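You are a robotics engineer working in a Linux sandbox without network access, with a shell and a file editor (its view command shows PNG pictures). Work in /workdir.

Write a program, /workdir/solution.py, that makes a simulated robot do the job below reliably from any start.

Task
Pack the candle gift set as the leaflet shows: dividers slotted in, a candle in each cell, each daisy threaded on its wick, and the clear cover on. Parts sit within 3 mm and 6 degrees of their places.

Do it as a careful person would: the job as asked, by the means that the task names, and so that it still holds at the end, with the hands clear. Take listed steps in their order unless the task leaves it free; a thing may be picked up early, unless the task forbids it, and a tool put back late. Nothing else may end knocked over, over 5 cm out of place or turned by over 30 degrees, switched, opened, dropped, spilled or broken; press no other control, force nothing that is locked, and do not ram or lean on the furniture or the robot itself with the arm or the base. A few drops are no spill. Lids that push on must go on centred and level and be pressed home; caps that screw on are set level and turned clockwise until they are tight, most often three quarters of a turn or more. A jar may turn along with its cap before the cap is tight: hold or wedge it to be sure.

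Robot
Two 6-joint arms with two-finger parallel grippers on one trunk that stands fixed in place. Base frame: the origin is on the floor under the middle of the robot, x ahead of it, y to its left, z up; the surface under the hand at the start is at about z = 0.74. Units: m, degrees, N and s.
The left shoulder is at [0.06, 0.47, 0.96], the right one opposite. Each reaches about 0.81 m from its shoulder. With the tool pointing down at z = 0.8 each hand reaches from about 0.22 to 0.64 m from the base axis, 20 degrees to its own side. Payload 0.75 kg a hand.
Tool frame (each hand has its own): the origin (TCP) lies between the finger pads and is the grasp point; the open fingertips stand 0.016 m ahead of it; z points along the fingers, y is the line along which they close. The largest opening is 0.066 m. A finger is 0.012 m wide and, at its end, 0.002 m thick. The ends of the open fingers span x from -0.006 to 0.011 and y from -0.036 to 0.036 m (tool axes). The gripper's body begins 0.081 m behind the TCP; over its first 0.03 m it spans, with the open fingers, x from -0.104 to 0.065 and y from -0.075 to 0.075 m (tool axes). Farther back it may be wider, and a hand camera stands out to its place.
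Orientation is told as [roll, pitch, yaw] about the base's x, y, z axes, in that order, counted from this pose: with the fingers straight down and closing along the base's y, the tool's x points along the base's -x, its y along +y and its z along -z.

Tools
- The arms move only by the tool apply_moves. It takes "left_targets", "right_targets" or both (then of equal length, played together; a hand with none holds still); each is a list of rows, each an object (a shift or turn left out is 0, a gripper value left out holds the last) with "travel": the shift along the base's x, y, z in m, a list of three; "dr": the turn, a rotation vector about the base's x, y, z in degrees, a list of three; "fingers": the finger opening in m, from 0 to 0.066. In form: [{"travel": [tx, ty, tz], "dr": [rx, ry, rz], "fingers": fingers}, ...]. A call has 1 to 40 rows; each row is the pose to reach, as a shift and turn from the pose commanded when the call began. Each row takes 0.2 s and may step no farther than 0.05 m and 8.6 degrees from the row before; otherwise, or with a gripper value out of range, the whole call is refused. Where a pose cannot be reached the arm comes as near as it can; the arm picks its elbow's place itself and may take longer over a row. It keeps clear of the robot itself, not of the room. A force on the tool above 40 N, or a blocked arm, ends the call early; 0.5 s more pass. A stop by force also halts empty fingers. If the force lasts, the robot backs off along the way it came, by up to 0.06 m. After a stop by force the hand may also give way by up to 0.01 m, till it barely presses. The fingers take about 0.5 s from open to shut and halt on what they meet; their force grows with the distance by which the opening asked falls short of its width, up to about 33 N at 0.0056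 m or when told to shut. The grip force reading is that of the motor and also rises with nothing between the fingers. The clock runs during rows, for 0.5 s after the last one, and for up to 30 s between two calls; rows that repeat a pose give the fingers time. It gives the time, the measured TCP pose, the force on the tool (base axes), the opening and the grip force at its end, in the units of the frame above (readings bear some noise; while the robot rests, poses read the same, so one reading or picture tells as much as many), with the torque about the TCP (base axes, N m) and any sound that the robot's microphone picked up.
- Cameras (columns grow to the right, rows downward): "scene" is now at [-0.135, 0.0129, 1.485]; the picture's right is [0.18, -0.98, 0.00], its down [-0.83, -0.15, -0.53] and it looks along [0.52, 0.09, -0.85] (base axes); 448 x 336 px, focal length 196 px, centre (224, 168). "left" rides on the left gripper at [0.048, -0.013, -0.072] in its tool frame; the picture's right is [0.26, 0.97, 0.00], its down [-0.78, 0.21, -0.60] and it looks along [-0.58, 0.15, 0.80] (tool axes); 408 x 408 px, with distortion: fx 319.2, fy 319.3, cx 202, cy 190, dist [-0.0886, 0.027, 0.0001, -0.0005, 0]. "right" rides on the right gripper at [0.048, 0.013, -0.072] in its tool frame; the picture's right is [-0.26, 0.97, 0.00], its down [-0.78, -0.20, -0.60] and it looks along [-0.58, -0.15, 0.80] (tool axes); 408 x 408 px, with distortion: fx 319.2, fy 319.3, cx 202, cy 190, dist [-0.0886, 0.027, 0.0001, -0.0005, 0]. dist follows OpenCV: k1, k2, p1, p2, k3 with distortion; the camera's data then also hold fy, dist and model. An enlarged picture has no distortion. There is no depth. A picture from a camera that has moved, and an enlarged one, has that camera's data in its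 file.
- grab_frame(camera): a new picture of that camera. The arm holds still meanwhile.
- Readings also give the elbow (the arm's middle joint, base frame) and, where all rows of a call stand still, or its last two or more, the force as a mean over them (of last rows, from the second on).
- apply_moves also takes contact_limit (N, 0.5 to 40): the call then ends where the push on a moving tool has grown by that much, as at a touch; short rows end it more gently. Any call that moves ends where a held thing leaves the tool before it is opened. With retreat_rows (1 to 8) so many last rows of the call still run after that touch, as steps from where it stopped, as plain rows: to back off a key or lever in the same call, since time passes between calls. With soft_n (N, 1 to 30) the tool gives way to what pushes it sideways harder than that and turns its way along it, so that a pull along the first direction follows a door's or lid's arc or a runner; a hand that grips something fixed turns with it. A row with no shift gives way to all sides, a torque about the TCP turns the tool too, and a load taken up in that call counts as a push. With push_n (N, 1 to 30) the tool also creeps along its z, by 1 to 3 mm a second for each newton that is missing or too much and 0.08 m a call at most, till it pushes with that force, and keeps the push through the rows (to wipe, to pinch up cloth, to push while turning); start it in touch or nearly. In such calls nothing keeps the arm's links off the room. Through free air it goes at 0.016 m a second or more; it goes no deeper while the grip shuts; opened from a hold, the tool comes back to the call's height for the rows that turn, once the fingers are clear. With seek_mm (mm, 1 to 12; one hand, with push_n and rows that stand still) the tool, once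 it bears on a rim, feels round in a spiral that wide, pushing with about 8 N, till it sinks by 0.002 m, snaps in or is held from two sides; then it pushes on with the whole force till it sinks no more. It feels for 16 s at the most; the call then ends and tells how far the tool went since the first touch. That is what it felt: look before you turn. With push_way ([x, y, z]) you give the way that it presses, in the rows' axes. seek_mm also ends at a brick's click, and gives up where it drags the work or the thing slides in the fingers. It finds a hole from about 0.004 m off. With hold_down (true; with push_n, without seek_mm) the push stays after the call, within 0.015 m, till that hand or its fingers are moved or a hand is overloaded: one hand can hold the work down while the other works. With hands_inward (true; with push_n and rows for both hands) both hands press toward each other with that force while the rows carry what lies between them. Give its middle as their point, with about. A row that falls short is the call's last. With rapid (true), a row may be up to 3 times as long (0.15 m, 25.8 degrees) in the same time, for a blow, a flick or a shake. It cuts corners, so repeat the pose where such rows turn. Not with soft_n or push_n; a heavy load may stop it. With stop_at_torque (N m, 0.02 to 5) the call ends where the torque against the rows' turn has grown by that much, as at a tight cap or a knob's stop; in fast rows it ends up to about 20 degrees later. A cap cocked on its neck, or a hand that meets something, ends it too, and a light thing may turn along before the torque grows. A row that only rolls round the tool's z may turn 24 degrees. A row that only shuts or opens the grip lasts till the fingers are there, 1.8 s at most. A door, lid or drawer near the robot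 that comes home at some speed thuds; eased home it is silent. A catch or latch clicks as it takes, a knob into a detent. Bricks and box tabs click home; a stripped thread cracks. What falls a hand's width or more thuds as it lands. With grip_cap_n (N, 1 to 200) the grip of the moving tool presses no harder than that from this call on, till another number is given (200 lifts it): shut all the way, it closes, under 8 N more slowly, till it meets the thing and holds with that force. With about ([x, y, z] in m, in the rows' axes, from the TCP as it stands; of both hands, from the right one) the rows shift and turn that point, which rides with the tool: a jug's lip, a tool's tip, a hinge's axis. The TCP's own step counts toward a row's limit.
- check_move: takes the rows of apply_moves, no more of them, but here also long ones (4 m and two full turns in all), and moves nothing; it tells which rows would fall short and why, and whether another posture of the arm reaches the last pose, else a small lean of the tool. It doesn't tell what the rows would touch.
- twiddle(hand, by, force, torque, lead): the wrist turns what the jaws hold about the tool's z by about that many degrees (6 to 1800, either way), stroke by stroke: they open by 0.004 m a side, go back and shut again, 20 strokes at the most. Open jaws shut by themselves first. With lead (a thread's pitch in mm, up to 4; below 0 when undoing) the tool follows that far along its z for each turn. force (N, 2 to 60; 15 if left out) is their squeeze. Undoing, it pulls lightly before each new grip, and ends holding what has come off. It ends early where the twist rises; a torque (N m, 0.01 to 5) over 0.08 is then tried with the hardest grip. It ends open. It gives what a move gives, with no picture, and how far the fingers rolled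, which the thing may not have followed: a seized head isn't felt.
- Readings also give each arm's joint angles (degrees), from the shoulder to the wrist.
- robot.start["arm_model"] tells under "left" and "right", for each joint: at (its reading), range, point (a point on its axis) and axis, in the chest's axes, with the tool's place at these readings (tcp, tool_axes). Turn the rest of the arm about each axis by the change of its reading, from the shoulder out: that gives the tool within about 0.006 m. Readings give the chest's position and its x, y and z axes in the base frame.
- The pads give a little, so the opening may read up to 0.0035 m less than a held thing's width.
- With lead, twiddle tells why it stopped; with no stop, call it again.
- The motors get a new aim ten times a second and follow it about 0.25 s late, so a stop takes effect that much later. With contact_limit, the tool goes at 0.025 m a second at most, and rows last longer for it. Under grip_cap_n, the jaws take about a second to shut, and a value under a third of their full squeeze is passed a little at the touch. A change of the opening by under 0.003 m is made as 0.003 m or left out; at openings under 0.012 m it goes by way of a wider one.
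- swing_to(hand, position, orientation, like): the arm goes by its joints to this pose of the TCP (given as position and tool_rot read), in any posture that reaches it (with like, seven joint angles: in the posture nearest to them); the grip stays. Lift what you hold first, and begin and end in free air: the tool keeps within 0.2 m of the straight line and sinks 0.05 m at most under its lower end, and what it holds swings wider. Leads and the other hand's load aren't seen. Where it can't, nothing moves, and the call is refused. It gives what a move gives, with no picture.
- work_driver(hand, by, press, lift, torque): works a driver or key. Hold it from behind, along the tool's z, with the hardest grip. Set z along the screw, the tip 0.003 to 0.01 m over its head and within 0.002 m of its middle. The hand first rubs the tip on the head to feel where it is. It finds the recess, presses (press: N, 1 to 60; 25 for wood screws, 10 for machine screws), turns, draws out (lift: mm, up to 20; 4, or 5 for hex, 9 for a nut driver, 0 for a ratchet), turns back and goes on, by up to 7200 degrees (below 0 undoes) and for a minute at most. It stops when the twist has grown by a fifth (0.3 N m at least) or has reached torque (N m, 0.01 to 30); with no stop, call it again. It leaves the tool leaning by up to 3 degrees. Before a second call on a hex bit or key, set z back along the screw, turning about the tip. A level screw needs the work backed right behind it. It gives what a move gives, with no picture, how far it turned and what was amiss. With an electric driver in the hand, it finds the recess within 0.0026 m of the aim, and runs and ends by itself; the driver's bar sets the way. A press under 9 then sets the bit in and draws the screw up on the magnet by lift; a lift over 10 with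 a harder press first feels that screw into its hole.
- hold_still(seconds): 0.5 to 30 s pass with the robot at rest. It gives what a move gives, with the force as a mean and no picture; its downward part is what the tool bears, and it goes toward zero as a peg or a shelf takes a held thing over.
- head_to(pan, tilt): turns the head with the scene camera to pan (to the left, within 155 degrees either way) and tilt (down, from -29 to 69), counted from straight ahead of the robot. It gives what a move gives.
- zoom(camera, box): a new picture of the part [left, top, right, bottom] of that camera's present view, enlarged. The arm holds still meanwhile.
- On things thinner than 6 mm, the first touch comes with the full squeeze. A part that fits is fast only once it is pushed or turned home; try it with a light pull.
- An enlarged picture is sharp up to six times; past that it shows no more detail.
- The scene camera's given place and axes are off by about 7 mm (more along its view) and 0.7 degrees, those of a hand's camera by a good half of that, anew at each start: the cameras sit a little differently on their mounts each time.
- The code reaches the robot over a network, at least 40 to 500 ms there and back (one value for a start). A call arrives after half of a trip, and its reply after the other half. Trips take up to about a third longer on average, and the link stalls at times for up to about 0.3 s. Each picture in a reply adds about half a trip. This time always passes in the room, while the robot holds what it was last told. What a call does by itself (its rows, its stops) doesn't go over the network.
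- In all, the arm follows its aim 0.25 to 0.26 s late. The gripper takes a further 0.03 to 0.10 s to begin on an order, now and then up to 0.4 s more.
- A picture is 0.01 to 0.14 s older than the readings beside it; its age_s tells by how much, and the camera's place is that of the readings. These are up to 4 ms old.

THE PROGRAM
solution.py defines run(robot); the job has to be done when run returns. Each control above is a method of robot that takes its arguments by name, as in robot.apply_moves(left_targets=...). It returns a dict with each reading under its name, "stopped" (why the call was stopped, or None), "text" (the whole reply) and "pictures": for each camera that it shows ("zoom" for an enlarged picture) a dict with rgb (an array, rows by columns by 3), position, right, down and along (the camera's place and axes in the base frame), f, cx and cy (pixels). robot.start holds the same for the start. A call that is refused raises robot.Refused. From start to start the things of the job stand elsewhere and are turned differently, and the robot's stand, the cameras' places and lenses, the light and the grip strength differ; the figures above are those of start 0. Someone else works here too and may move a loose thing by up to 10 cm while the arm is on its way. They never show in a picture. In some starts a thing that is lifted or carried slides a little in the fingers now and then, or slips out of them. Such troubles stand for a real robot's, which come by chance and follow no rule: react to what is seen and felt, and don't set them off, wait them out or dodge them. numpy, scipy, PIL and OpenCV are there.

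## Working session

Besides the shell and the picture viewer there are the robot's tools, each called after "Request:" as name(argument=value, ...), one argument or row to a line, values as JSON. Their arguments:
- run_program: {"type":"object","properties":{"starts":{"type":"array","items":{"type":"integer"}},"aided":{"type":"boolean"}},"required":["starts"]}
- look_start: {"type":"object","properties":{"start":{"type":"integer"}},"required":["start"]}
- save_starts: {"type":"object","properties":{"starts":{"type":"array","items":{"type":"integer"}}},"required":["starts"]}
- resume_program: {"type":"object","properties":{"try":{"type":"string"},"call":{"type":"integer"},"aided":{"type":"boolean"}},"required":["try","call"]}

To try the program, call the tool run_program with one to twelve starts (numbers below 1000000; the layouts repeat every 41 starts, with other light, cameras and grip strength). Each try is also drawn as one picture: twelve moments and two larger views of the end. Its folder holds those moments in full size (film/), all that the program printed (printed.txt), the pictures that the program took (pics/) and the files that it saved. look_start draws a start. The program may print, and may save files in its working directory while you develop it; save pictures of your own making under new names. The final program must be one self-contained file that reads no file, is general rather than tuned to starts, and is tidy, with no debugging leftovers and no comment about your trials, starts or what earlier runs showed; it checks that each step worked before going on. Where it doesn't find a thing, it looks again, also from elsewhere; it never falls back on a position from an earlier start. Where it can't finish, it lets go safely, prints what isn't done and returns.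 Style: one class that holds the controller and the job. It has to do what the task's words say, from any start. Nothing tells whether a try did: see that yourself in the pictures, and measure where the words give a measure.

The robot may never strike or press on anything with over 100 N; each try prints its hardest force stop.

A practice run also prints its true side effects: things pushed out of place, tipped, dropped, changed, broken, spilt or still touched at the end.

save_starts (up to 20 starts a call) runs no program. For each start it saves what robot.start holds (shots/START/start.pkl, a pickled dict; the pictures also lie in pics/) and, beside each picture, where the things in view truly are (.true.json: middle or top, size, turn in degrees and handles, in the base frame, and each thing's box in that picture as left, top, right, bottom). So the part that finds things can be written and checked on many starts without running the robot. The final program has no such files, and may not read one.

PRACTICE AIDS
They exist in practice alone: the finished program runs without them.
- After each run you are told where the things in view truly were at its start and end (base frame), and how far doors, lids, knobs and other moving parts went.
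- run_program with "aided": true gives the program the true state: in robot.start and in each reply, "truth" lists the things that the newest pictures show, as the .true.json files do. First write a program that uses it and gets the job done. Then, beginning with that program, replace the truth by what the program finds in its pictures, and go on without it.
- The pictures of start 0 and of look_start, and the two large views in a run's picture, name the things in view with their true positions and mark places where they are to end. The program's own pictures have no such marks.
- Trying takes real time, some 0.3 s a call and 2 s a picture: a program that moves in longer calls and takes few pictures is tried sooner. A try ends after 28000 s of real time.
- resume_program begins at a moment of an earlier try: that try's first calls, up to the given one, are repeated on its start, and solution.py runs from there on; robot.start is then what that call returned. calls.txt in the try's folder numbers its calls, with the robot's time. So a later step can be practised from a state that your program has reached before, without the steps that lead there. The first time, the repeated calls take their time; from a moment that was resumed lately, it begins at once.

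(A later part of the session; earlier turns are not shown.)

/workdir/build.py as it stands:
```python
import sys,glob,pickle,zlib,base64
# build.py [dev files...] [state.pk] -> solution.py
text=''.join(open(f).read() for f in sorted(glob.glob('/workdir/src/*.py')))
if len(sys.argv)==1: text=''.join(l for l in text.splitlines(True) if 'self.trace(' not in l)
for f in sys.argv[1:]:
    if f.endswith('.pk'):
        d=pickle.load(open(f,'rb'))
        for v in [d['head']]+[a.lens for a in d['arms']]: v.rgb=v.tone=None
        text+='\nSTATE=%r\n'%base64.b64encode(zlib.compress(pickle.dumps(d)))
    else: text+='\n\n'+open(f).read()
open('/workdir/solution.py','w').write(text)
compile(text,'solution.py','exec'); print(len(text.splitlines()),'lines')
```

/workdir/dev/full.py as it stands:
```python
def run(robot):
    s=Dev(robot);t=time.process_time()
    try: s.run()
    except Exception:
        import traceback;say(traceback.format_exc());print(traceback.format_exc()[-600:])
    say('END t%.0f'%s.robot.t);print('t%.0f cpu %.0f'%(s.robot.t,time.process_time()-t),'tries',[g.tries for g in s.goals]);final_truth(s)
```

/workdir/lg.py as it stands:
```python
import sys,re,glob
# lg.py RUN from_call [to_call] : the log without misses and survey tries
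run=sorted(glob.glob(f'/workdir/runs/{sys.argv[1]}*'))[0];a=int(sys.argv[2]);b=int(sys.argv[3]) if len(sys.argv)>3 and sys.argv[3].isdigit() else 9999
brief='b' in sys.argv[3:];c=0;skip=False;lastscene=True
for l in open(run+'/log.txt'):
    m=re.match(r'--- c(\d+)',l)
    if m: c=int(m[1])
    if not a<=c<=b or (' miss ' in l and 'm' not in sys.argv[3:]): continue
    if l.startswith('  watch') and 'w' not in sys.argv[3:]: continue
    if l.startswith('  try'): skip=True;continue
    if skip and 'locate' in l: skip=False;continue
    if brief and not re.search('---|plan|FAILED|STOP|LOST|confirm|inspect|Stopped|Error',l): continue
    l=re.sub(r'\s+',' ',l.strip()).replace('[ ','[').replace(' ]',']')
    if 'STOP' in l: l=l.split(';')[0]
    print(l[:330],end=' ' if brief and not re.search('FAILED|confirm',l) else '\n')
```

View /workdir/tmp/b.png

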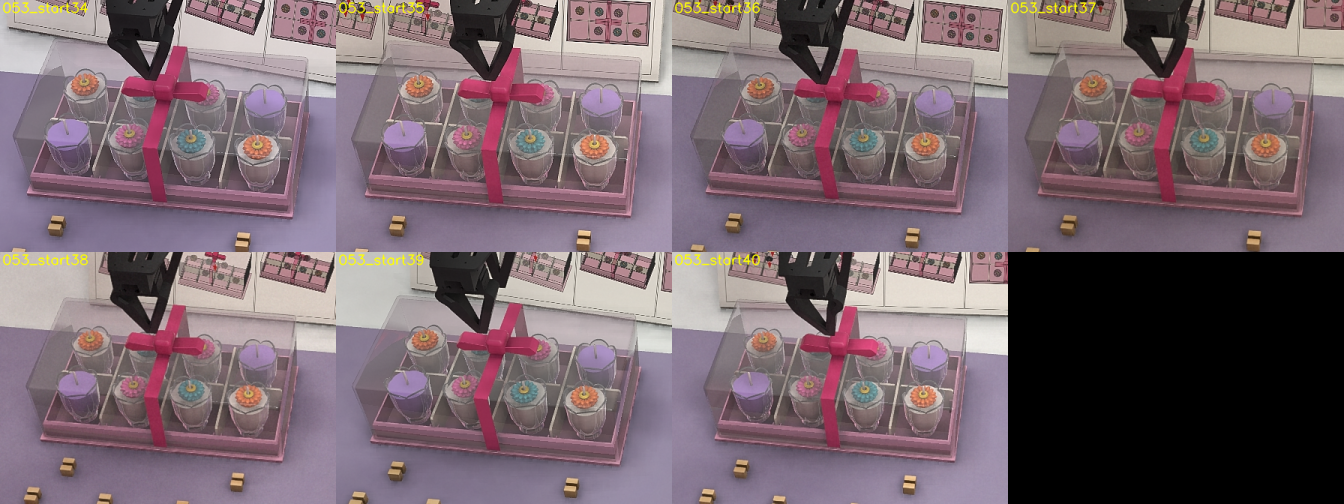

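View /workdir/tmp/a.png

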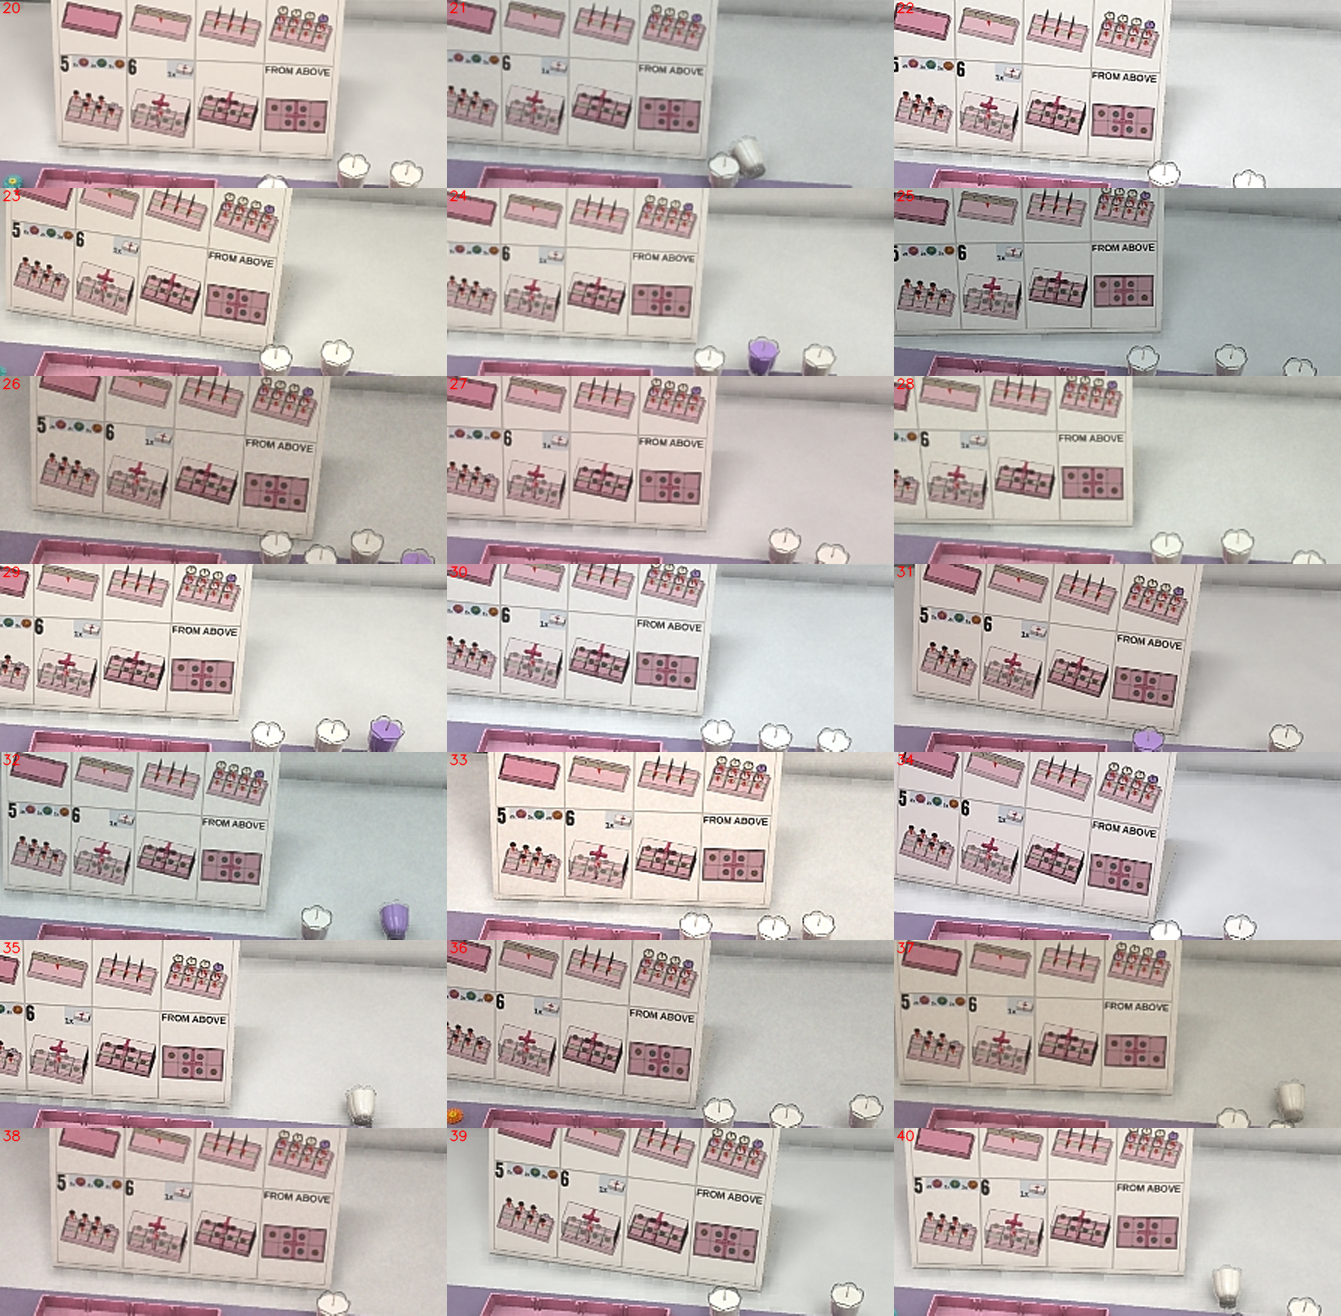

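```bash
cd /workdir && cat > seq.py <<'E'
import sys,glob,re
# seq.py RUN : each try's calls as letters (a apply, s swing, g whole picture, z zoom); the moves that end in a survey
for run in sys.argv[1:]:
    for r in sorted(glob.glob(f'/workdir/runs/{run}*')):
        rows=[l.split() for l in open(r+'/calls.txt') if l[0].isdigit()]
        s=''.join({'apply_moves':'a','swing_to':'s','grab_frame':'g','zoom':'z'}.get(x[3],'h') for x in rows)
        out=[]
        for m in re.finditer(r'z{11,}|z{4,}(?=a)',s):
            if len(m[0])>=4 and s[m.start()-1]=='s': out.append(f"{m.start()}:{s[max(m.start()-11,0):m.start()]}")
        print(r.split('/')[-1],len(out),*out)
E
mv seq.py callseq.py; python3 callseq.py 044_start100 044_start84 052 053; grep -l LOST runs/04*/log.txt; python3 lg.py 044_start100 0 b | grep FAILED | cut -c1-160
```

```text
044_start100 7 43:gagagagagas 155:zzgaaagzzas 199:gaaagaaagas 303:aagagaaagas 331:agaagaaagas 441:agaagaaagas 541:agagaaaagas
044_start84 5 41:gagagagagas 154:zzgaaagzzas 301:agaagaaagas 347:agaagaaagas 452:agagaaaagas
052_start26 7 43:gagagagagas 168:zzgaaagzzas 252:aaaagaaagas 297:aaaagaaagas 386:agaagaaagas 446:gaaagaaagas 563:aaagaaaagas
052_start27 5 43:gagagagagas 179:zzgaaagzzas 257:gaaagaaagas 407:gaaagaaagas 516:aaagaaaagas
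052_start28 8 43:gagagagagas 171:zzgaaagzzas 246:agaagaaagas 301:aagagaaagas 345:agaagaaagas 408:gaaagaaagas 453:aaaagaaagas 567:agagaaaagas
052_start29 5 45:gagagagagas 161:zzgaaagzzas 205:gaaagaaagas 378:gaaagaaagas 492:agagaaaagas
052_start30 6 43:gagagagagas 161:zzgaaagzzas 197:azaaaagagas 214:agagagaaaas 385:aaaagaaagas 489:aaagaaaagas
052_start31 7 43:gagagagagas 171:zzgaaagzzas 247:aaaagaaagas 275:agaagaaagas 334:aagagaaagas 425:aaaagaaagas 550:gaagaaaagas
052_start32 5 45:gagagagagas 171:zzgaaagzzas 321:aaaagaaagas 432:gaagaaaagas 541:gaagaaaagas
052_start33 5 43:gagagagagas 162:zzgaaagzzas 362:aagagaaagas 379:zzzzzzazgas 485:agagaaaagas
053_start34 5 43:gagagagagas 157:zzgaaagzzas 200:gaaagaaagas 351:aagagaaagas 455:gaagaaaagas
053_start35 6 43:gagagagagas 153:zzgaaagzzas 335:aaaagaaagas 369:aaaagaaagas 403:agaaagazgas 510:gaagaaaagas
053_start36 8 45:gagagagagas 184:zzgaaagzzas 217:agaaagazgas 380:aagagaaagas 397:zzzzzzazgas 503:aagagaaagas 572:gaaaaaaaaas 587:agagaaaagas
053_start37 9 43:gagagagagas 158:zzgaaagzzas 226:aaaagaaagas 254:agaagaaagas 384:agaagaaagas 478:gaaagaaagas 510:agaagaaagas 540:gaagaaaagas 651:gaagaaaagas
053_start38 6 43:gagagagagas 97:agzzazzgaas 218:zzgaaagzzas 331:aaagaaaagas 422:aaaagaaagas 534:gaagaaaagas
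053_start39 5 45:gagagagagas 160:zzgaaagzzas 217:agaagaaagas 356:agaagaaagas 459:agagaaaagas
053_start40 10 43:gagagagagas 92:agzzazzgaas 209:zzgaaagzzas 347:aaaaasazgas 367:zzzazaaasas 410:agaagaaagas 431:zzazasaaaas 542:aaaagaaagas 659:agagaaaagas 680:zzagaaaasas
runs/040_start0/log.txt
runs/040_start13/log.txt
runs/040_start14/log.txt
runs/040_start17/log.txt
runs/042_start14/log.txt
runs/043_start101/log.txt
FAILED candle lilac 0
FAILED candle ivory 0
FAILED candle ivory 0
```

```bash
cd /workdir && cp solution.py tmp/plain_final_052.py && cmp solution.py tmp/plain_052.py && cp -r src tmp/src_052 && python3 - <<'E'
import cv2,glob,numpy as np,json
def pics(run,lo,hi):
    rows=[l.split() for l in open(f'/workdir/runs/{run}/calls.txt') if l[0].isdigit()]
    calls=[int(x[0]) for x in rows if x[3] in('zoom','grab_frame')]
    fs=sorted([f for f in glob.glob(f'/workdir/runs/{run}/pics/*.png') if not f.split('/')[-1].startswith('000')],key=lambda f:int(f.split('/')[-1].split('_')[0]))
    assert len(fs)==len(calls),(len(fs),len(calls))
    out=[]
    for c,f in zip(calls,fs):
        if lo<=c<=hi:
            im=cv2.imread(f);im=im[::-1,::-1] if len(im)==408 else im
            im=cv2.resize(im,(224,200),interpolation=cv2.INTER_AREA);cv2.putText(im,f'{run[-2:]}:{c}',(2,12),0,.45,(0,255,255),1,cv2.LINE_AA);out.append(im)
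    return out
R=[pics('053_start40',358,369)[-6:],pics('053_start40',670,683)[:6],pics('053_start40',80,94)[-6:],pics('053_start36',555,574)[-6:],pics('052_start30',204,216)[-6:]]
cv2.imwrite('/workdir/tmp/a.png',np.vstack([np.hstack(r+[0*r[0]]*(6-len(r))) for r in R]))
E
```

```text
(no output)
```

View /workdir/tmp/a.png

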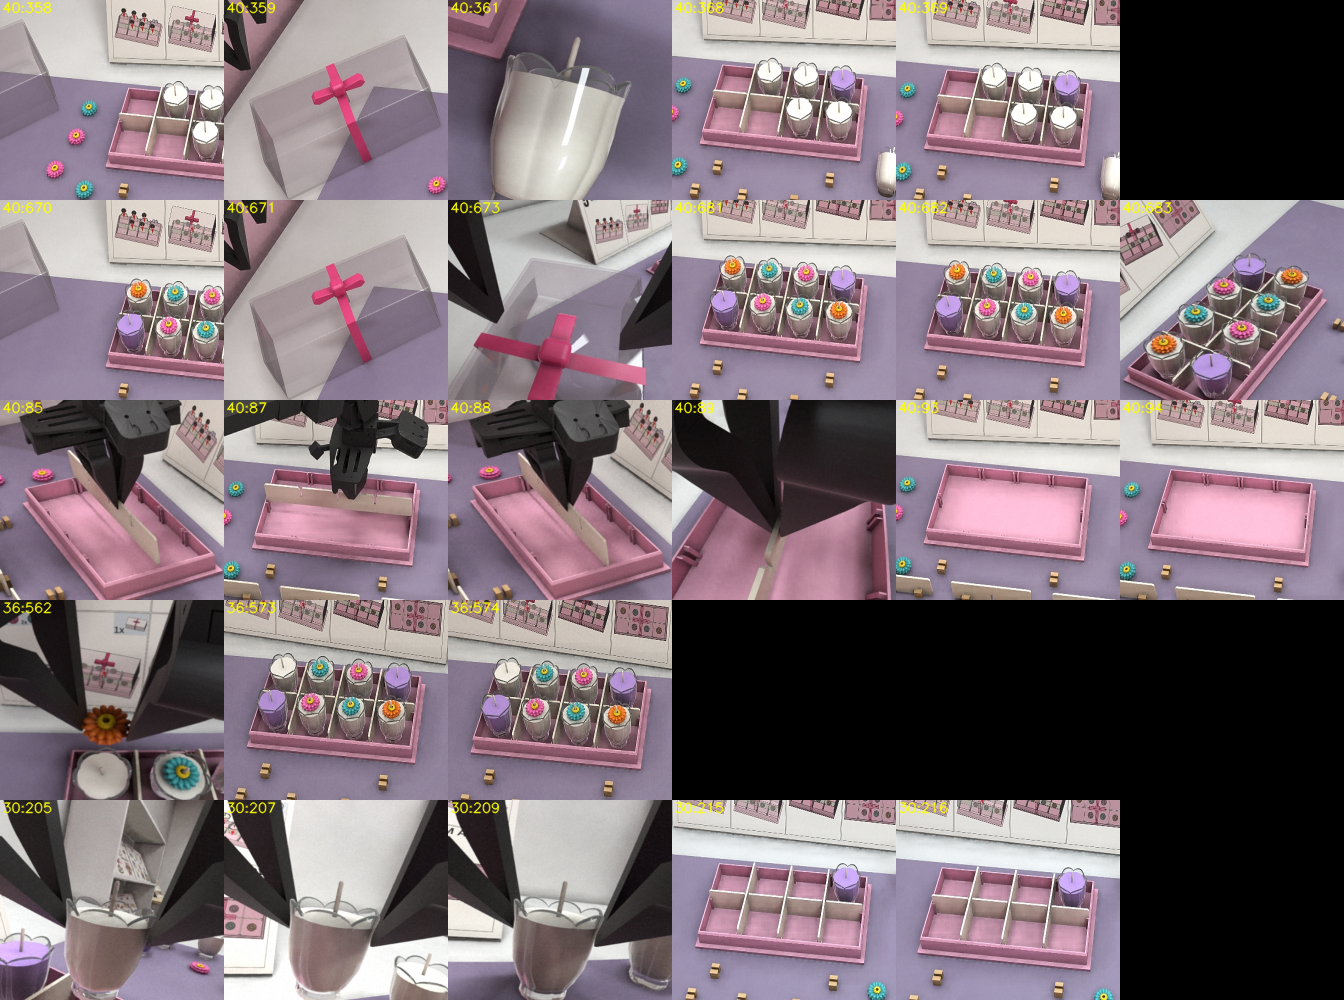

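```bash
cd /workdir && python3 build.py dev/base.py dev/full.py
```

```text
1802 lines
```

Request:
run_program(
  starts=[30,36,38,40,62,78],
  aided=true,
)

```text
start 30: the program ran to its end; ended at 795 s after 558 calls; force stops 0; side effects: none; picture: runs/054_start30/film.png
truly, at the start (base frame, m): long divider middle [0.406, 0.18, 0.766], turned -90.0 degrees; short divider middle [0.365, 0.335, 0.766], turned -90.0 degrees; short divider middle [0.365, 0.18, 0.766], turned -90.0 degrees; short divider middle [0.365, 0.025, 0.766], turned -90.0 degrees; ivory tulip candle middle [0.578, -0.02, 0.783], turned -90.0 degrees; orange wax daisy middle [0.422, 0.377, 0.753], turned -87.0 degrees; ivory tulip candle middle [0.578, -0.098, 0.783], turned -90.0 degrees; teal wax daisy middle [0.318, 0.27, 0.753], turned -90.0 degrees; ivory tulip candle middle [0.578, -0.176, 0.783], turned -90.0 degrees; pink wax daisy middle [0.408, -0.106, 0.753], turned -85.0 degrees; lilac tulip candle middle [0.5, -0.02, 0.783], turned -90.0 degrees; lilac tulip candle middle [0.5, -0.098, 0.783], turned -90.0 degrees; ivory tulip candle middle [0.47, -0.167, 0.783], turned -21.0 degrees; pink wax daisy middle [0.318, 0.15, 0.753], turned -90.0 degrees; ivory tulip candle middle [0.395, -0.177, 0.783], turned 153.0 degrees; teal wax daisy middle [0.401, 0.024, 0.753], turned -57.0 degrees
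truly, at the end (base frame, m): long divider middle [0.513, 0.18, 0.771], turned -90.0 degrees; short divider middle [0.513, 0.18, 0.771], turned 0.0 degrees; short divider middle [0.513, 0.118, 0.771], turned 0.0 degrees; short divider middle [0.512, 0.242, 0.771], turned 0.0 degrees; ivory tulip candle middle [0.543, 0.148, 0.788], turned -106.0 degrees; ivory tulip candle middle [0.483, 0.148, 0.788], turned -60.0 degrees; teal wax daisy middle [0.543, 0.21, 0.807], turned -75.0 degrees; ivory tulip candle middle [0.545, 0.272, 0.788], turned -45.0 degrees; pink wax daisy middle [0.482, 0.21, 0.807], turned -56.0 degrees; lilac tulip candle middle [0.544, 0.087, 0.788], turned -90.0 degrees; lilac tulip candle middle [0.481, 0.273, 0.788], turned -103.0 degrees; ivory tulip candle middle [0.482, 0.211, 0.788], turned 15.0 degrees; pink wax daisy middle [0.544, 0.148, 0.807], turned -91.0 degrees; ivory tulip candle middle [0.48, 0.086, 0.788], turned 120.0 degrees; teal wax daisy middle [0.483, 0.149, 0.807], turned -41.0 degrees; ivory tulip candle middle [0.544, 0.211, 0.788], turned -105.0 degrees
The gift set is packed.
t794 cpu 122 tries [0, 0, 0, 0, 0, 1, 0, 0, 0, 0, 0, 0, 0, 0, 0, 0, 0, 0, 0]

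start 36: the program ran to its end; ended at 1071 s after 679 calls; force stops 0; side effects: none; picture: runs/054_start36/film.png
truly, at the start (base frame, m): long divider middle [0.406, 0.23, 0.766], turned -90.0 degrees; short divider middle [0.365, 0.385, 0.766], turned -90.0 degrees; short divider middle [0.365, 0.23, 0.766], turned -90.0 degrees; short divider middle [0.365, 0.075, 0.766], turned -90.0 degrees; ivory tulip candle middle [0.578, 0.03, 0.783], turned -90.0 degrees; ivory tulip candle middle [0.576, -0.061, 0.783], turned -87.0 degrees; ivory tulip candle middle [0.315, -0.048, 0.783], turned 44.0 degrees; lilac tulip candle middle [0.5, 0.03, 0.783], turned -90.0 degrees; lilac tulip candle middle [0.479, -0.219, 0.759], turned -178.0 degrees; ivory tulip candle middle [0.413, -0.133, 0.783], turned 11.0 degrees; pink wax daisy middle [0.4, 0.413, 0.753], turned 74.0 degrees; ivory tulip candle middle [0.414, -0.054, 0.783], turned -122.0 degrees; teal wax daisy middle [0.315, 0.2, 0.753], turned 24.0 degrees; ivory tulip candle middle [0.605, -0.169, 0.783], turned 83.0 degrees; orange wax daisy middle [0.316, 0.25, 0.753], turned 133.0 degrees; clear cover middle [0.492, 0.6, 0.799], turned -103.0 degrees
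truly, at the end (base frame, m): long divider middle [0.515, 0.228, 0.771], turned -90.0 degrees; short divider middle [0.515, 0.291, 0.771], turned 0.0 degrees; short divider middle [0.515, 0.167, 0.771], turned 0.0 degrees; short divider middle [0.515, 0.229, 0.771], turned 0.0 degrees; ivory tulip candle middle [0.546, 0.196, 0.788], turned -60.0 degrees; ivory tulip candle middle [0.546, 0.26, 0.788], turned -29.0 degrees; teal wax daisy middle [0.545, 0.259, 0.807], turned 95.0 degrees; ivory tulip candle middle [0.485, 0.258, 0.788], turned 59.0 degrees; pink wax daisy middle [0.484, 0.258, 0.807], turned 68.0 degrees; lilac tulip candle middle [0.485, 0.322, 0.788], turned -80.0 degrees; lilac tulip candle middle [0.546, 0.136, 0.788], turned -29.0 degrees; ivory tulip candle middle [0.483, 0.136, 0.788], turned 60.0 degrees; pink wax daisy middle [0.546, 0.196, 0.807], turned 42.0 degrees; ivory tulip candle middle [0.485, 0.198, 0.788], turned -105.0 degrees; teal wax daisy middle [0.484, 0.198, 0.807], turned 24.0 degrees; ivory tulip candle middle [0.545, 0.321, 0.788], turned -135.0 degrees
The gift set is packed.
t1070 cpu 174 tries [0, 0, 0, 0, 1, 1, 0, 0, 0, 0, 2, 0, 0, 0, 0, 0, 0, 0, 0]

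start 38: the program ran to its end; ended at 1116 s after 612 calls; force stops 0; side effects: none; picture: runs/054_start38/film.png
truly, at the start (base frame, m): long divider middle [0.406, 0.23, 0.766], turned -90.0 degrees; short divider middle [0.365, 0.385, 0.766], turned -90.0 degrees; short divider middle [0.365, 0.23, 0.766], turned -90.0 degrees; short divider middle [0.365, 0.075, 0.766], turned -90.0 degrees; ivory tulip candle middle [0.424, -0.025, 0.783], turned -179.0 degrees; ivory tulip candle middle [0.578, -0.048, 0.783], turned -90.0 degrees; teal wax daisy middle [0.44, 0.441, 0.753], turned -147.0 degrees; ivory tulip candle middle [0.517, -0.13, 0.783], turned 13.0 degrees; pink wax daisy middle [0.32, 0.404, 0.753], turned 15.0 degrees; lilac tulip candle middle [0.415, -0.148, 0.783], turned -56.0 degrees; lilac tulip candle middle [0.5, -0.048, 0.783], turned -90.0 degrees; ivory tulip candle middle [0.313, -0.015, 0.783], turned -163.0 degrees; pink wax daisy middle [0.29, 0.199, 0.752], turned 84.0 degrees; ivory tulip candle middle [0.487, 0.046, 0.783], turned 58.0 degrees; teal wax daisy middle [0.305, 0.126, 0.753], turned 112.0 degrees; ivory tulip candle middle [0.345, -0.09, 0.783], turned 97.0 degrees
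truly, at the end (base frame, m): long divider middle [0.513, 0.23, 0.771], turned -90.0 degrees; short divider middle [0.514, 0.23, 0.771], turned 0.0 degrees; short divider middle [0.513, 0.168, 0.771], turned 0.0 degrees; short divider middle [0.513, 0.292, 0.771], turned 0.0 degrees; ivory tulip candle middle [0.482, 0.198, 0.788], turned 180.0 degrees; ivory tulip candle middle [0.544, 0.26, 0.788], turned -120.0 degrees; teal wax daisy middle [0.544, 0.26, 0.807], turned 168.0 degrees; ivory tulip candle middle [0.544, 0.199, 0.788], turned 0.0 degrees; pink wax daisy middle [0.544, 0.2, 0.807], turned 15.0 degrees; lilac tulip candle middle [0.483, 0.322, 0.788], turned -74.0 degrees; lilac tulip candle middle [0.544, 0.136, 0.788], turned -59.0 degrees; ivory tulip candle middle [0.483, 0.261, 0.788], turned -136.0 degrees; pink wax daisy middle [0.482, 0.261, 0.807], turned 78.0 degrees; ivory tulip candle middle [0.482, 0.136, 0.788], turned 60.0 degrees; teal wax daisy middle [0.482, 0.199, 0.807], turned 140.0 degrees; ivory tulip candle middle [0.546, 0.322, 0.788], turned 120.0 degrees
The gift set is packed.
t1112 cpu 136 tries [0, 0, 0, 0, 1, 0, 1, 0, 0, 0, 1, 1, 0, 0, 0, 0, 0, 0, 0]

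start 40: the program ran to its end; ended at 1037 s after 562 calls; force stops 0; side effects: none; picture: runs/054_start40/film.png
truly, at the start (base frame, m): long divider middle [0.406, 0.18, 0.766], turned -90.0 degrees; short divider middle [0.365, 0.335, 0.766], turned -90.0 degrees; short divider middle [0.365, 0.18, 0.766], turned -90.0 degrees; short divider middle [0.365, 0.025, 0.766], turned -90.0 degrees; ivory tulip candle middle [0.661, -0.114, 0.758], turned 133.0 degrees; orange wax daisy middle [0.331, 0.17, 0.753], turned -128.0 degrees; ivory tulip candle middle [0.319, -0.08, 0.783], turned -93.0 degrees; ivory tulip candle middle [0.407, -0.18, 0.783], turned 68.0 degrees; lilac tulip candle middle [0.538, -0.123, 0.783], turned 68.0 degrees; lilac tulip candle middle [0.482, -0.213, 0.783], turned 45.0 degrees; ivory tulip candle middle [0.58, -0.21, 0.783], turned 159.0 degrees; pink wax daisy middle [0.43, 0.392, 0.753], turned -151.0 degrees; ivory tulip candle middle [0.411, -0.042, 0.783], turned -81.0 degrees; teal wax daisy middle [0.402, 0.334, 0.753], turned -166.0 degrees; ivory tulip candle middle [0.429, -0.111, 0.783], turned -159.0 degrees; orange wax daisy middle [0.321, 0.254, 0.753], turned 169.0 degrees
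truly, at the end (base frame, m): long divider middle [0.513, 0.179, 0.771], turned -90.0 degrees; short divider middle [0.514, 0.242, 0.771], turned 0.0 degrees; short divider middle [0.513, 0.117, 0.771], turned 0.0 degrees; short divider middle [0.514, 0.18, 0.771], turned 0.0 degrees; ivory tulip candle middle [0.544, 0.271, 0.788], turned -61.0 degrees; orange wax daisy middle [0.483, 0.086, 0.807], turned -126.0 degrees; ivory tulip candle middle [0.483, 0.148, 0.788], turned -75.0 degrees; teal wax daisy middle [0.543, 0.21, 0.807], turned -142.0 degrees; ivory tulip candle middle [0.544, 0.21, 0.788], turned 127.0 degrees; pink wax daisy middle [0.544, 0.149, 0.807], turned -114.0 degrees; lilac tulip candle middle [0.545, 0.087, 0.788], turned 105.0 degrees; lilac tulip candle middle [0.481, 0.273, 0.788], turned 83.0 degrees; ivory tulip candle middle [0.483, 0.21, 0.788], turned -140.0 degrees; pink wax daisy middle [0.484, 0.21, 0.807], turned -156.0 degrees; ivory tulip candle middle [0.482, 0.086, 0.788], turned -75.0 degrees; teal wax daisy middle [0.484, 0.148, 0.807], turned 164.0 degrees
The gift set is packed.
t1034 cpu 127 tries [0, 0, 0, 0, 0, 0, 0, 0, 0, 0, 0, 1, 0, 0, 0, 0, 0, 0, 0]

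start 62: the program ran to its end; ended at 1091 s after 601 calls; force stops 0; side effects: none; picture: runs/054_start62/film.png
truly, at the start (base frame, m): long divider middle [0.406, 0.18, 0.766], turned -90.0 degrees; short divider middle [0.365, 0.335, 0.766], turned -90.0 degrees; short divider middle [0.365, 0.18, 0.766], turned -90.0 degrees; short divider middle [0.365, 0.025, 0.766], turned -90.0 degrees; ivory tulip candle middle [0.65, -0.069, 0.759], turned -68.0 degrees; orange wax daisy middle [0.555, 0.382, 0.753], turned 123.0 degrees; ivory tulip candle middle [0.498, 0.013, 0.783], turned 0.0 degrees; teal wax daisy middle [0.299, 0.384, 0.753], turned -51.0 degrees; ivory tulip candle middle [0.584, -0.033, 0.783], turned -162.0 degrees; pink wax daisy middle [0.317, 0.243, 0.753], turned 149.0 degrees; lilac tulip candle middle [0.344, -0.088, 0.783], turned 91.0 degrees; lilac tulip candle middle [0.507, -0.11, 0.783], turned 44.0 degrees; ivory tulip candle middle [0.41, -0.26, 0.759], turned 162.0 degrees; ivory tulip candle middle [0.41, -0.002, 0.783], turned 113.0 degrees; teal wax daisy middle [0.322, -0.029, 0.753], turned -151.0 degrees; ivory tulip candle middle [0.412, -0.123, 0.783], turned -2.0 degrees
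truly, at the end (base frame, m): long divider middle [0.513, 0.18, 0.771], turned -90.0 degrees; short divider middle [0.513, 0.18, 0.771], turned 0.0 degrees; short divider middle [0.513, 0.118, 0.771], turned 0.0 degrees; short divider middle [0.513, 0.242, 0.771], turned 0.0 degrees; ivory tulip candle middle [0.481, 0.15, 0.788], turned -107.0 degrees; ivory tulip candle middle [0.543, 0.149, 0.788], turned -30.0 degrees; teal wax daisy middle [0.543, 0.211, 0.807], turned -51.0 degrees; ivory tulip candle middle [0.543, 0.273, 0.788], turned -163.0 degrees; pink wax daisy middle [0.543, 0.15, 0.807], turned 164.0 degrees; lilac tulip candle middle [0.482, 0.273, 0.788], turned 105.0 degrees; lilac tulip candle middle [0.544, 0.087, 0.788], turned 76.0 degrees; ivory tulip candle middle [0.543, 0.21, 0.788], turned 0.0 degrees; pink wax daisy middle [0.483, 0.211, 0.807], turned -8.0 degrees; ivory tulip candle middle [0.483, 0.211, 0.788], turned 134.0 degrees; teal wax daisy middle [0.482, 0.15, 0.807], turned -108.0 degrees; ivory tulip candle middle [0.482, 0.086, 0.788], turned -31.0 degrees
The gift set is packed.
t1087 cpu 142 tries [0, 0, 0, 0, 0, 1, 0, 1, 1, 0, 0, 1, 0, 0, 0, 0, 0, 0, 0]

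start 78: the program ran to its end; ended at 1007 s after 642 calls; force stops 0; side effects: none; picture: runs/054_start78/film.png
truly, at the start (base frame, m): long divider middle [0.406, 0.18, 0.766], turned -90.0 degrees; short divider middle [0.365, 0.335, 0.766], turned -90.0 degrees; short divider middle [0.365, 0.18, 0.766], turned -90.0 degrees; short divider middle [0.365, 0.025, 0.766], turned -90.0 degrees; ivory tulip candle middle [0.497, 0.002, 0.783], turned -47.0 degrees; orange wax daisy middle [0.402, 0.395, 0.753], turned 30.0 degrees; ivory tulip candle middle [0.568, -0.117, 0.783], turned -41.0 degrees; ivory tulip candle middle [0.664, -0.21, 0.758], turned 54.0 degrees; lilac tulip candle middle [0.321, -0.116, 0.783], turned -85.0 degrees; lilac tulip candle middle [0.5, -0.098, 0.783], turned -90.0 degrees; ivory tulip candle middle [0.47, -0.212, 0.783], turned -156.0 degrees; pink wax daisy middle [0.304, 0.205, 0.753], turned 128.0 degrees; ivory tulip candle middle [0.552, -0.182, 0.783], turned -88.0 degrees; teal wax daisy middle [0.373, -0.141, 0.753], turned 178.0 degrees; ivory tulip candle middle [0.43, -0.075, 0.783], turned -61.0 degrees; orange wax daisy middle [0.325, -0.038, 0.753], turned 104.0 degrees
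truly, at the end (base frame, m): long divider middle [0.514, 0.181, 0.771], turned -90.0 degrees; short divider middle [0.513, 0.242, 0.771], turned 0.0 degrees; short divider middle [0.513, 0.118, 0.771], turned 0.0 degrees; short divider middle [0.514, 0.18, 0.771], turned 0.0 degrees; ivory tulip candle middle [0.483, 0.088, 0.788], turned -44.0 degrees; ivory tulip candle middle [0.482, 0.212, 0.788], turned 0.0 degrees; teal wax daisy middle [0.482, 0.149, 0.807], turned 104.0 degrees; ivory tulip candle middle [0.544, 0.211, 0.788], turned 134.0 degrees; pink wax daisy middle [0.545, 0.15, 0.807], turned 172.0 degrees; lilac tulip candle middle [0.544, 0.087, 0.788], turned -27.0 degrees; lilac tulip candle middle [0.483, 0.273, 0.788], turned -94.0 degrees; ivory tulip candle middle [0.545, 0.15, 0.788], turned -74.0 degrees; pink wax daisy middle [0.482, 0.212, 0.807], turned 142.0 degrees; ivory tulip candle middle [0.545, 0.273, 0.788], turned -8.0 degrees; teal wax daisy middle [0.544, 0.212, 0.807], turned -123.0 degrees; ivory tulip candle middle [0.482, 0.149, 0.788], turned -59.0 degrees
The gift set is packed.
t1005 cpu 148 tries [0, 0, 0, 0, 1, 0, 1, 0, 1, 0, 0, 0, 0, 0, 0, 0, 0, 0, 0]
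```

```bash
cd /workdir && python3 build.py && cmp solution.py tmp/plain_052.py && echo "plain build restored" && python3 score.py 054
```

```text
1690 lines
plain build restored
054_start30 ['END t794'] STOP 0 LOST 0 FAILED ['candle']
     candle 1.6 1.2 2.4 0.6 0.3 0.6 2.6 0.6 | daisy 1.6 1.3 0.9 1.3 1.0 | div z[0, 0, 0, 0]
054_start36 ['END t1070'] STOP 0 LOST 0 FAILED ['candle', 'candle', 'candle', 'candle']
     candle 1.7 0.3 2.0 1.0 0.3 1.0 1.0 1.2 | daisy 1.7 1.2 1.7 1.7 0.3 | div z[0, 0, 0, 0]
054_start38 ['END t1112'] STOP 1 LOST 1 FAILED ['candle', 'candle', 'candle', 'candle']
     candle 1.0 1.0 0.2 1.2 1.0 0.8 1.0 2.0 | daisy 2.0 1.0 1.0 0.3 0.3 | div z[0, 0, 0, 0]
054_start40 ['END t1034'] STOP 0 LOST 0 FAILED ['candle']
     candle 1.8 1.1 0.8 1.5 2.3 0.8 0.8 | daisy 1.5 1.8 0.8 1.5 1.9 | div z[0, 0, 0, 0]
054_start62 ['END t1087'] STOP 0 LOST 0 FAILED ['candle', 'candle', 'candle', 'candle']
     candle 1.4 1.0 1.0 0.0 0.0 1.4 1.0 1.0 | daisy 0.0 1.0 1.4 1.0 1.0 | div z[0, 0, 0, 0]
054_start78 ['END t1005'] STOP 0 LOST 0 FAILED ['candle', 'candle', 'candle']
     candle 0.9 0.9 0.6 0.6 0.6 0.9 0.6 0.6 | daisy 0.9 0.6 0.9 0.9 0.9 | div z[0, 0, 0, 0]
```

```bash
cd /workdir && for s in 30 36 38 40 62 78; do echo "== $s"; python3 lg.py 054_start$s 0 b | grep -E "FAILED|STOP|LOST|inspect" | cut -c1-230; grep -c SHORT runs/054_start$s/log.txt; done
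```

```text
== 30
--- c204 t263 plan candle ivory left direct [65. -200. 0.] 0 FAILED candle ivory 0
0
== 36
FAILED candle lilac 0
--- c244 t352 plan candle ivory left direct [65. -200. 0.] 0 FAILED candle ivory 0
--- c342 t532 plan candle ivory left direct [-100. -363. 0.] 0 FAILED candle ivory 0
FAILED candle ivory 1
0
== 38
--- c182 t310 plan candle lilac left direct [-13. -278. 0.] 0 STOP call 187 stopped in row 4 (left hand): the held thing left the tool c188 t336 left LOST [0. 0. 0.] [0. 0. 0.] lean 35 open 1.3 32.3 [1.9, -2.5, -0.2] FAILED candle
FAILED candle ivory 0
FAILED candle ivory 0
FAILED candle lilac 0
0
== 40
FAILED candle lilac 0
0
== 62
FAILED candle ivory 0
FAILED candle ivory 0
FAILED candle ivory 0
FAILED candle lilac 0
0
== 78
FAILED candle lilac 0
FAILED candle ivory 0
FAILED candle ivory 0
0
```

```bash
cd /workdir && cmp solution.py tmp/plain_052.py && echo identical && python3 -m py_compile solution.py && wc -l solution.py && grep -nE "^class |^def |open\(|truth|pickle|imwrite|savez" solution.py | head -40
```

```text
identical
1690 solution.py
25:def turn(vector):
29:def pose(place=(0.0, 0.0, 0.0), axes=np.eye(3)):
35:def level(x, y, z, yaw=0.0):
39:def stepped(start, step):
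43:def step_between(start, end):
48:def shifted(start, shift):
52:def twisted(frame, angle):
56:def untwisted(frame, like):
61:def carry(frame, points):
65:def unit(vectors):
69:def heading(vector):
73:def tilt_of(frame):
77:def circle(radius, height, angles):
82:def lattice(xs, ys, zs):
89:def gripper_gap(points, opening):
102:def camera_pose(picture):
107:def make_view(picture, place):
122:def project(view, points):
135:def rays(view, pixels):
141:def sample(image, pixels):
150:def pixel_size(view, point):
154:def copied(view):
158:def off_centre(view, points):
163:def hide_points(view, points):
172:def hide_edges(view, model, place):
178:def hide_fingers(view, tool, opening):
187:def hide_arms(view):
198:def edge_normals(view, place, points, tangents):
204:def usable_edges(view, model, place):
211:def edge_offsets(view, pixels, normals, change, reach):
232:def fit(views, model, start, spread, reaches, prior=None, grain=0.00012):
273:def edge_strength(view, pixels, normals, change, width):
285:def sweep(view, model, start, shifts, blur, count=70):
297:def hunt(views, model, start, spread, blurs):
319:def find(views, model, start, spread, blur, grain=0.00012):
325:def leeway(place, pivot, shifts, turns, spin=0.0, axes=np.eye(3)):
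345:def box(middle, size, low, high, stuff):
350:def tray_boxes():
366:def divider_boxes(long):
375:def moved_boxes(boxes, frame):
```

```bash
cd /workdir && sed -n 1,80p solution.py && grep -nE "#" solution.py | head -80
```

```text
"""Pack the candle gift set: dividers, candles, daisies and the clear cover.

Lengths are in metres, angles in degrees, and poses are 4 x 4 matrices. A "step" is a
shift and a rotation vector, six numbers in the axes of the pose that it is applied to.
"""
from functools import lru_cache
from itertools import product
from types import SimpleNamespace as Bag

import cv2
import numpy as np
from numpy.linalg import inv, norm
from scipy.spatial.transform import Rotation

BOARD, TABLE = 0.749, 0.740         # heights of the work board and of the table under it
UP = np.array([0.0, 0.0, 1.0])
DOWN = np.diag([-1.0, 1.0, -1.0])   # axes of a tool that points straight down
TIP = 0.016                         # the fingertips stand this far ahead of the TCP
WRIST = 0.2                         # the wrist lies this far behind the TCP
WIDE = 0.066


# ---------------------------------------------------------------------------- geometry

def turn(vector):
    return cv2.Rodrigues(np.radians(np.asarray(vector, float)))[0]


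def pose(place=(0.0, 0.0, 0.0), axes=np.eye(3)):
    result = np.eye(4)
    result[:3, :3], result[:3, 3] = axes, place
    return result


def level(x, y, z, yaw=0.0):
    return pose((x, y, z), turn((0, 0, yaw)))


def stepped(start, step):
    return start @ pose(step[:3], turn(step[3:]))


def step_between(start, end):
    relative = inv(start) @ end
    return np.r_[relative[:3, 3], Rotation.from_matrix(relative[:3, :3]).as_rotvec(degrees=True)]


def shifted(start, shift):
    return pose(start[:3, 3] + shift, start[:3, :3])


def twisted(frame, angle):
    return stepped(frame, (0, 0, 0, 0, 0, angle))


def untwisted(frame, like):
    """The frame, turned about its own z to lie nearest to another."""
    return twisted(frame, step_between(frame, like)[5])


def carry(frame, points):
    return np.asarray(points, float) @ frame[:3, :3].T + frame[:3, 3]


def unit(vectors):
    return vectors / np.maximum(norm(vectors, axis=-1, keepdims=True), 1e-12)


def heading(vector):
    return np.degrees(np.arctan2(vector[1], vector[0]))


def tilt_of(frame):
    return np.degrees(np.arccos(np.clip(frame[2, 2], -1, 1)))


def circle(radius, height, angles):
    angles = np.radians(angles)
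    return np.stack(np.broadcast_arrays(radius * np.cos(angles), radius * np.sin(angles), height), -1)

15:BOARD, TABLE = 0.749, 0.740         # heights of the work board and of the table under it
17:DOWN = np.diag([-1.0, 1.0, -1.0])   # axes of a tool that points straight down
18:TIP = 0.016                         # the fingertips stand this far ahead of the TCP
19:WRIST = 0.2                         # the wrist lies this far behind the TCP
23:# ---------------------------------------------------------------------------- geometry
100:# ---------------------------------------------------------------------------- pictures
193:# ---------------------------------------------------------------------------- fitting
194:# A model is a function of a view and a pose. It gives the thing's edges that show in the
195:# view: points and tangents in the thing's own frame, and the change of colour across each,
196:# which is zero for an edge that may be lighter on either side.
265:            weighted = slopes.T / (1 + miss ** 2) * min(1, 30 / len(miss))     # neighbouring points err alike
332:# ---------------------------------------------------------------------------- the things
334:SHADES = {  # typical colour of a side and of a top
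341:FLOOR, WALL, PITCH = 0.005, 0.0274, 0.062   # the tray's floor and wall heights, and its cell size
342:CARD, THICK = 0.034, 0.0025                 # height and thickness of a divider
380:STANDS = [level(-0.107, 0, 0)] + [level(-0.148, y, 0) for y in (-0.155, 0, 0.155)]   # on the board
381:SLOTS = [level(0, 0, FLOOR)] + [level(0, k * PITCH, FLOOR, 90) for k in (-1, 0, 1)]  # in the tray
457:WAX, WICK = 0.0491, 0.0691          # heights of a candle's wax and of its wick's tip
458:GLASS = (0, 0.007, 0.014, 0.021, 0.032, 0.047), (0.0123, 0.0128, 0.0168, 0.0193, 0.0205, 0.021)    # heights, radii
459:LID = 0.082                         # height of the cover's top
461:TINTS = {   # how each colour stands out from what is around it
640:# ---------------------------------------------------------------------------- the arms
642:JOINTS = [0, 1, 3, 4, 5, 6]     # the third of the seven joints is fixed
643:REACH = 0.594                   # the farthest that the wrist goes from the shoulder
644:TRUNK = 0.185                   # the gripper's hull has to stay ahead of this x
645:# How far an arm may differ from its readings: joint zeros, a step of its foot, a step of its tool.
774:# Views of the board for learning an arm: the point aimed at, the tool's bearing, lean and roll, the range.
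780:# ---------------------------------------------------------------------------- room to move
799:# For each kind of thing: points on its surface; the middle and radius of what is looked at; its grasps and the
800:# turns that leave it the same; the opening to come with, those that hold it, the one that frees it, and the force;
801:# the heights above its place at which it is looked at, lined up and let go, and how much higher it may stand then;
802:# the tolerance of the lining up, and how near to its place it has to be seen in the end.
844:# What the table is searched for, in this order: a kind of thing, the colours to try, the poses in which it may
845:# rest, the step of the search, the match that earns a closer look, the share of its edges that has to agree,
846:# and whether the drawings on the leaflet could be mistaken for it.
912:MOVES, TRIES = 90, 8    # the most moves of things in all, and the most failures on the way to one place
914:# The leaflet: the cells from the far right to the near left, with each one's candle and daisy.
931:# ---------------------------------------------------------------------------- the job
945:    # ------------------------------------------------------------------------ moving
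1082:    # ------------------------------------------------------------------------ looking
1117:    # ------------------------------------------------------------------------ getting ready
1174:    # ------------------------------------------------------------------------ finding things
1418:    # ------------------------------------------------------------------------ picking up
1520:    # ------------------------------------------------------------------------ putting down
1529:        if goal and goal.base:      # the wick has to show beside the daisy
1612:    # ------------------------------------------------------------------------ the whole job
1677:        except Exception as trouble:    # whatever ends the job, the hands still have to let go and get clear
```

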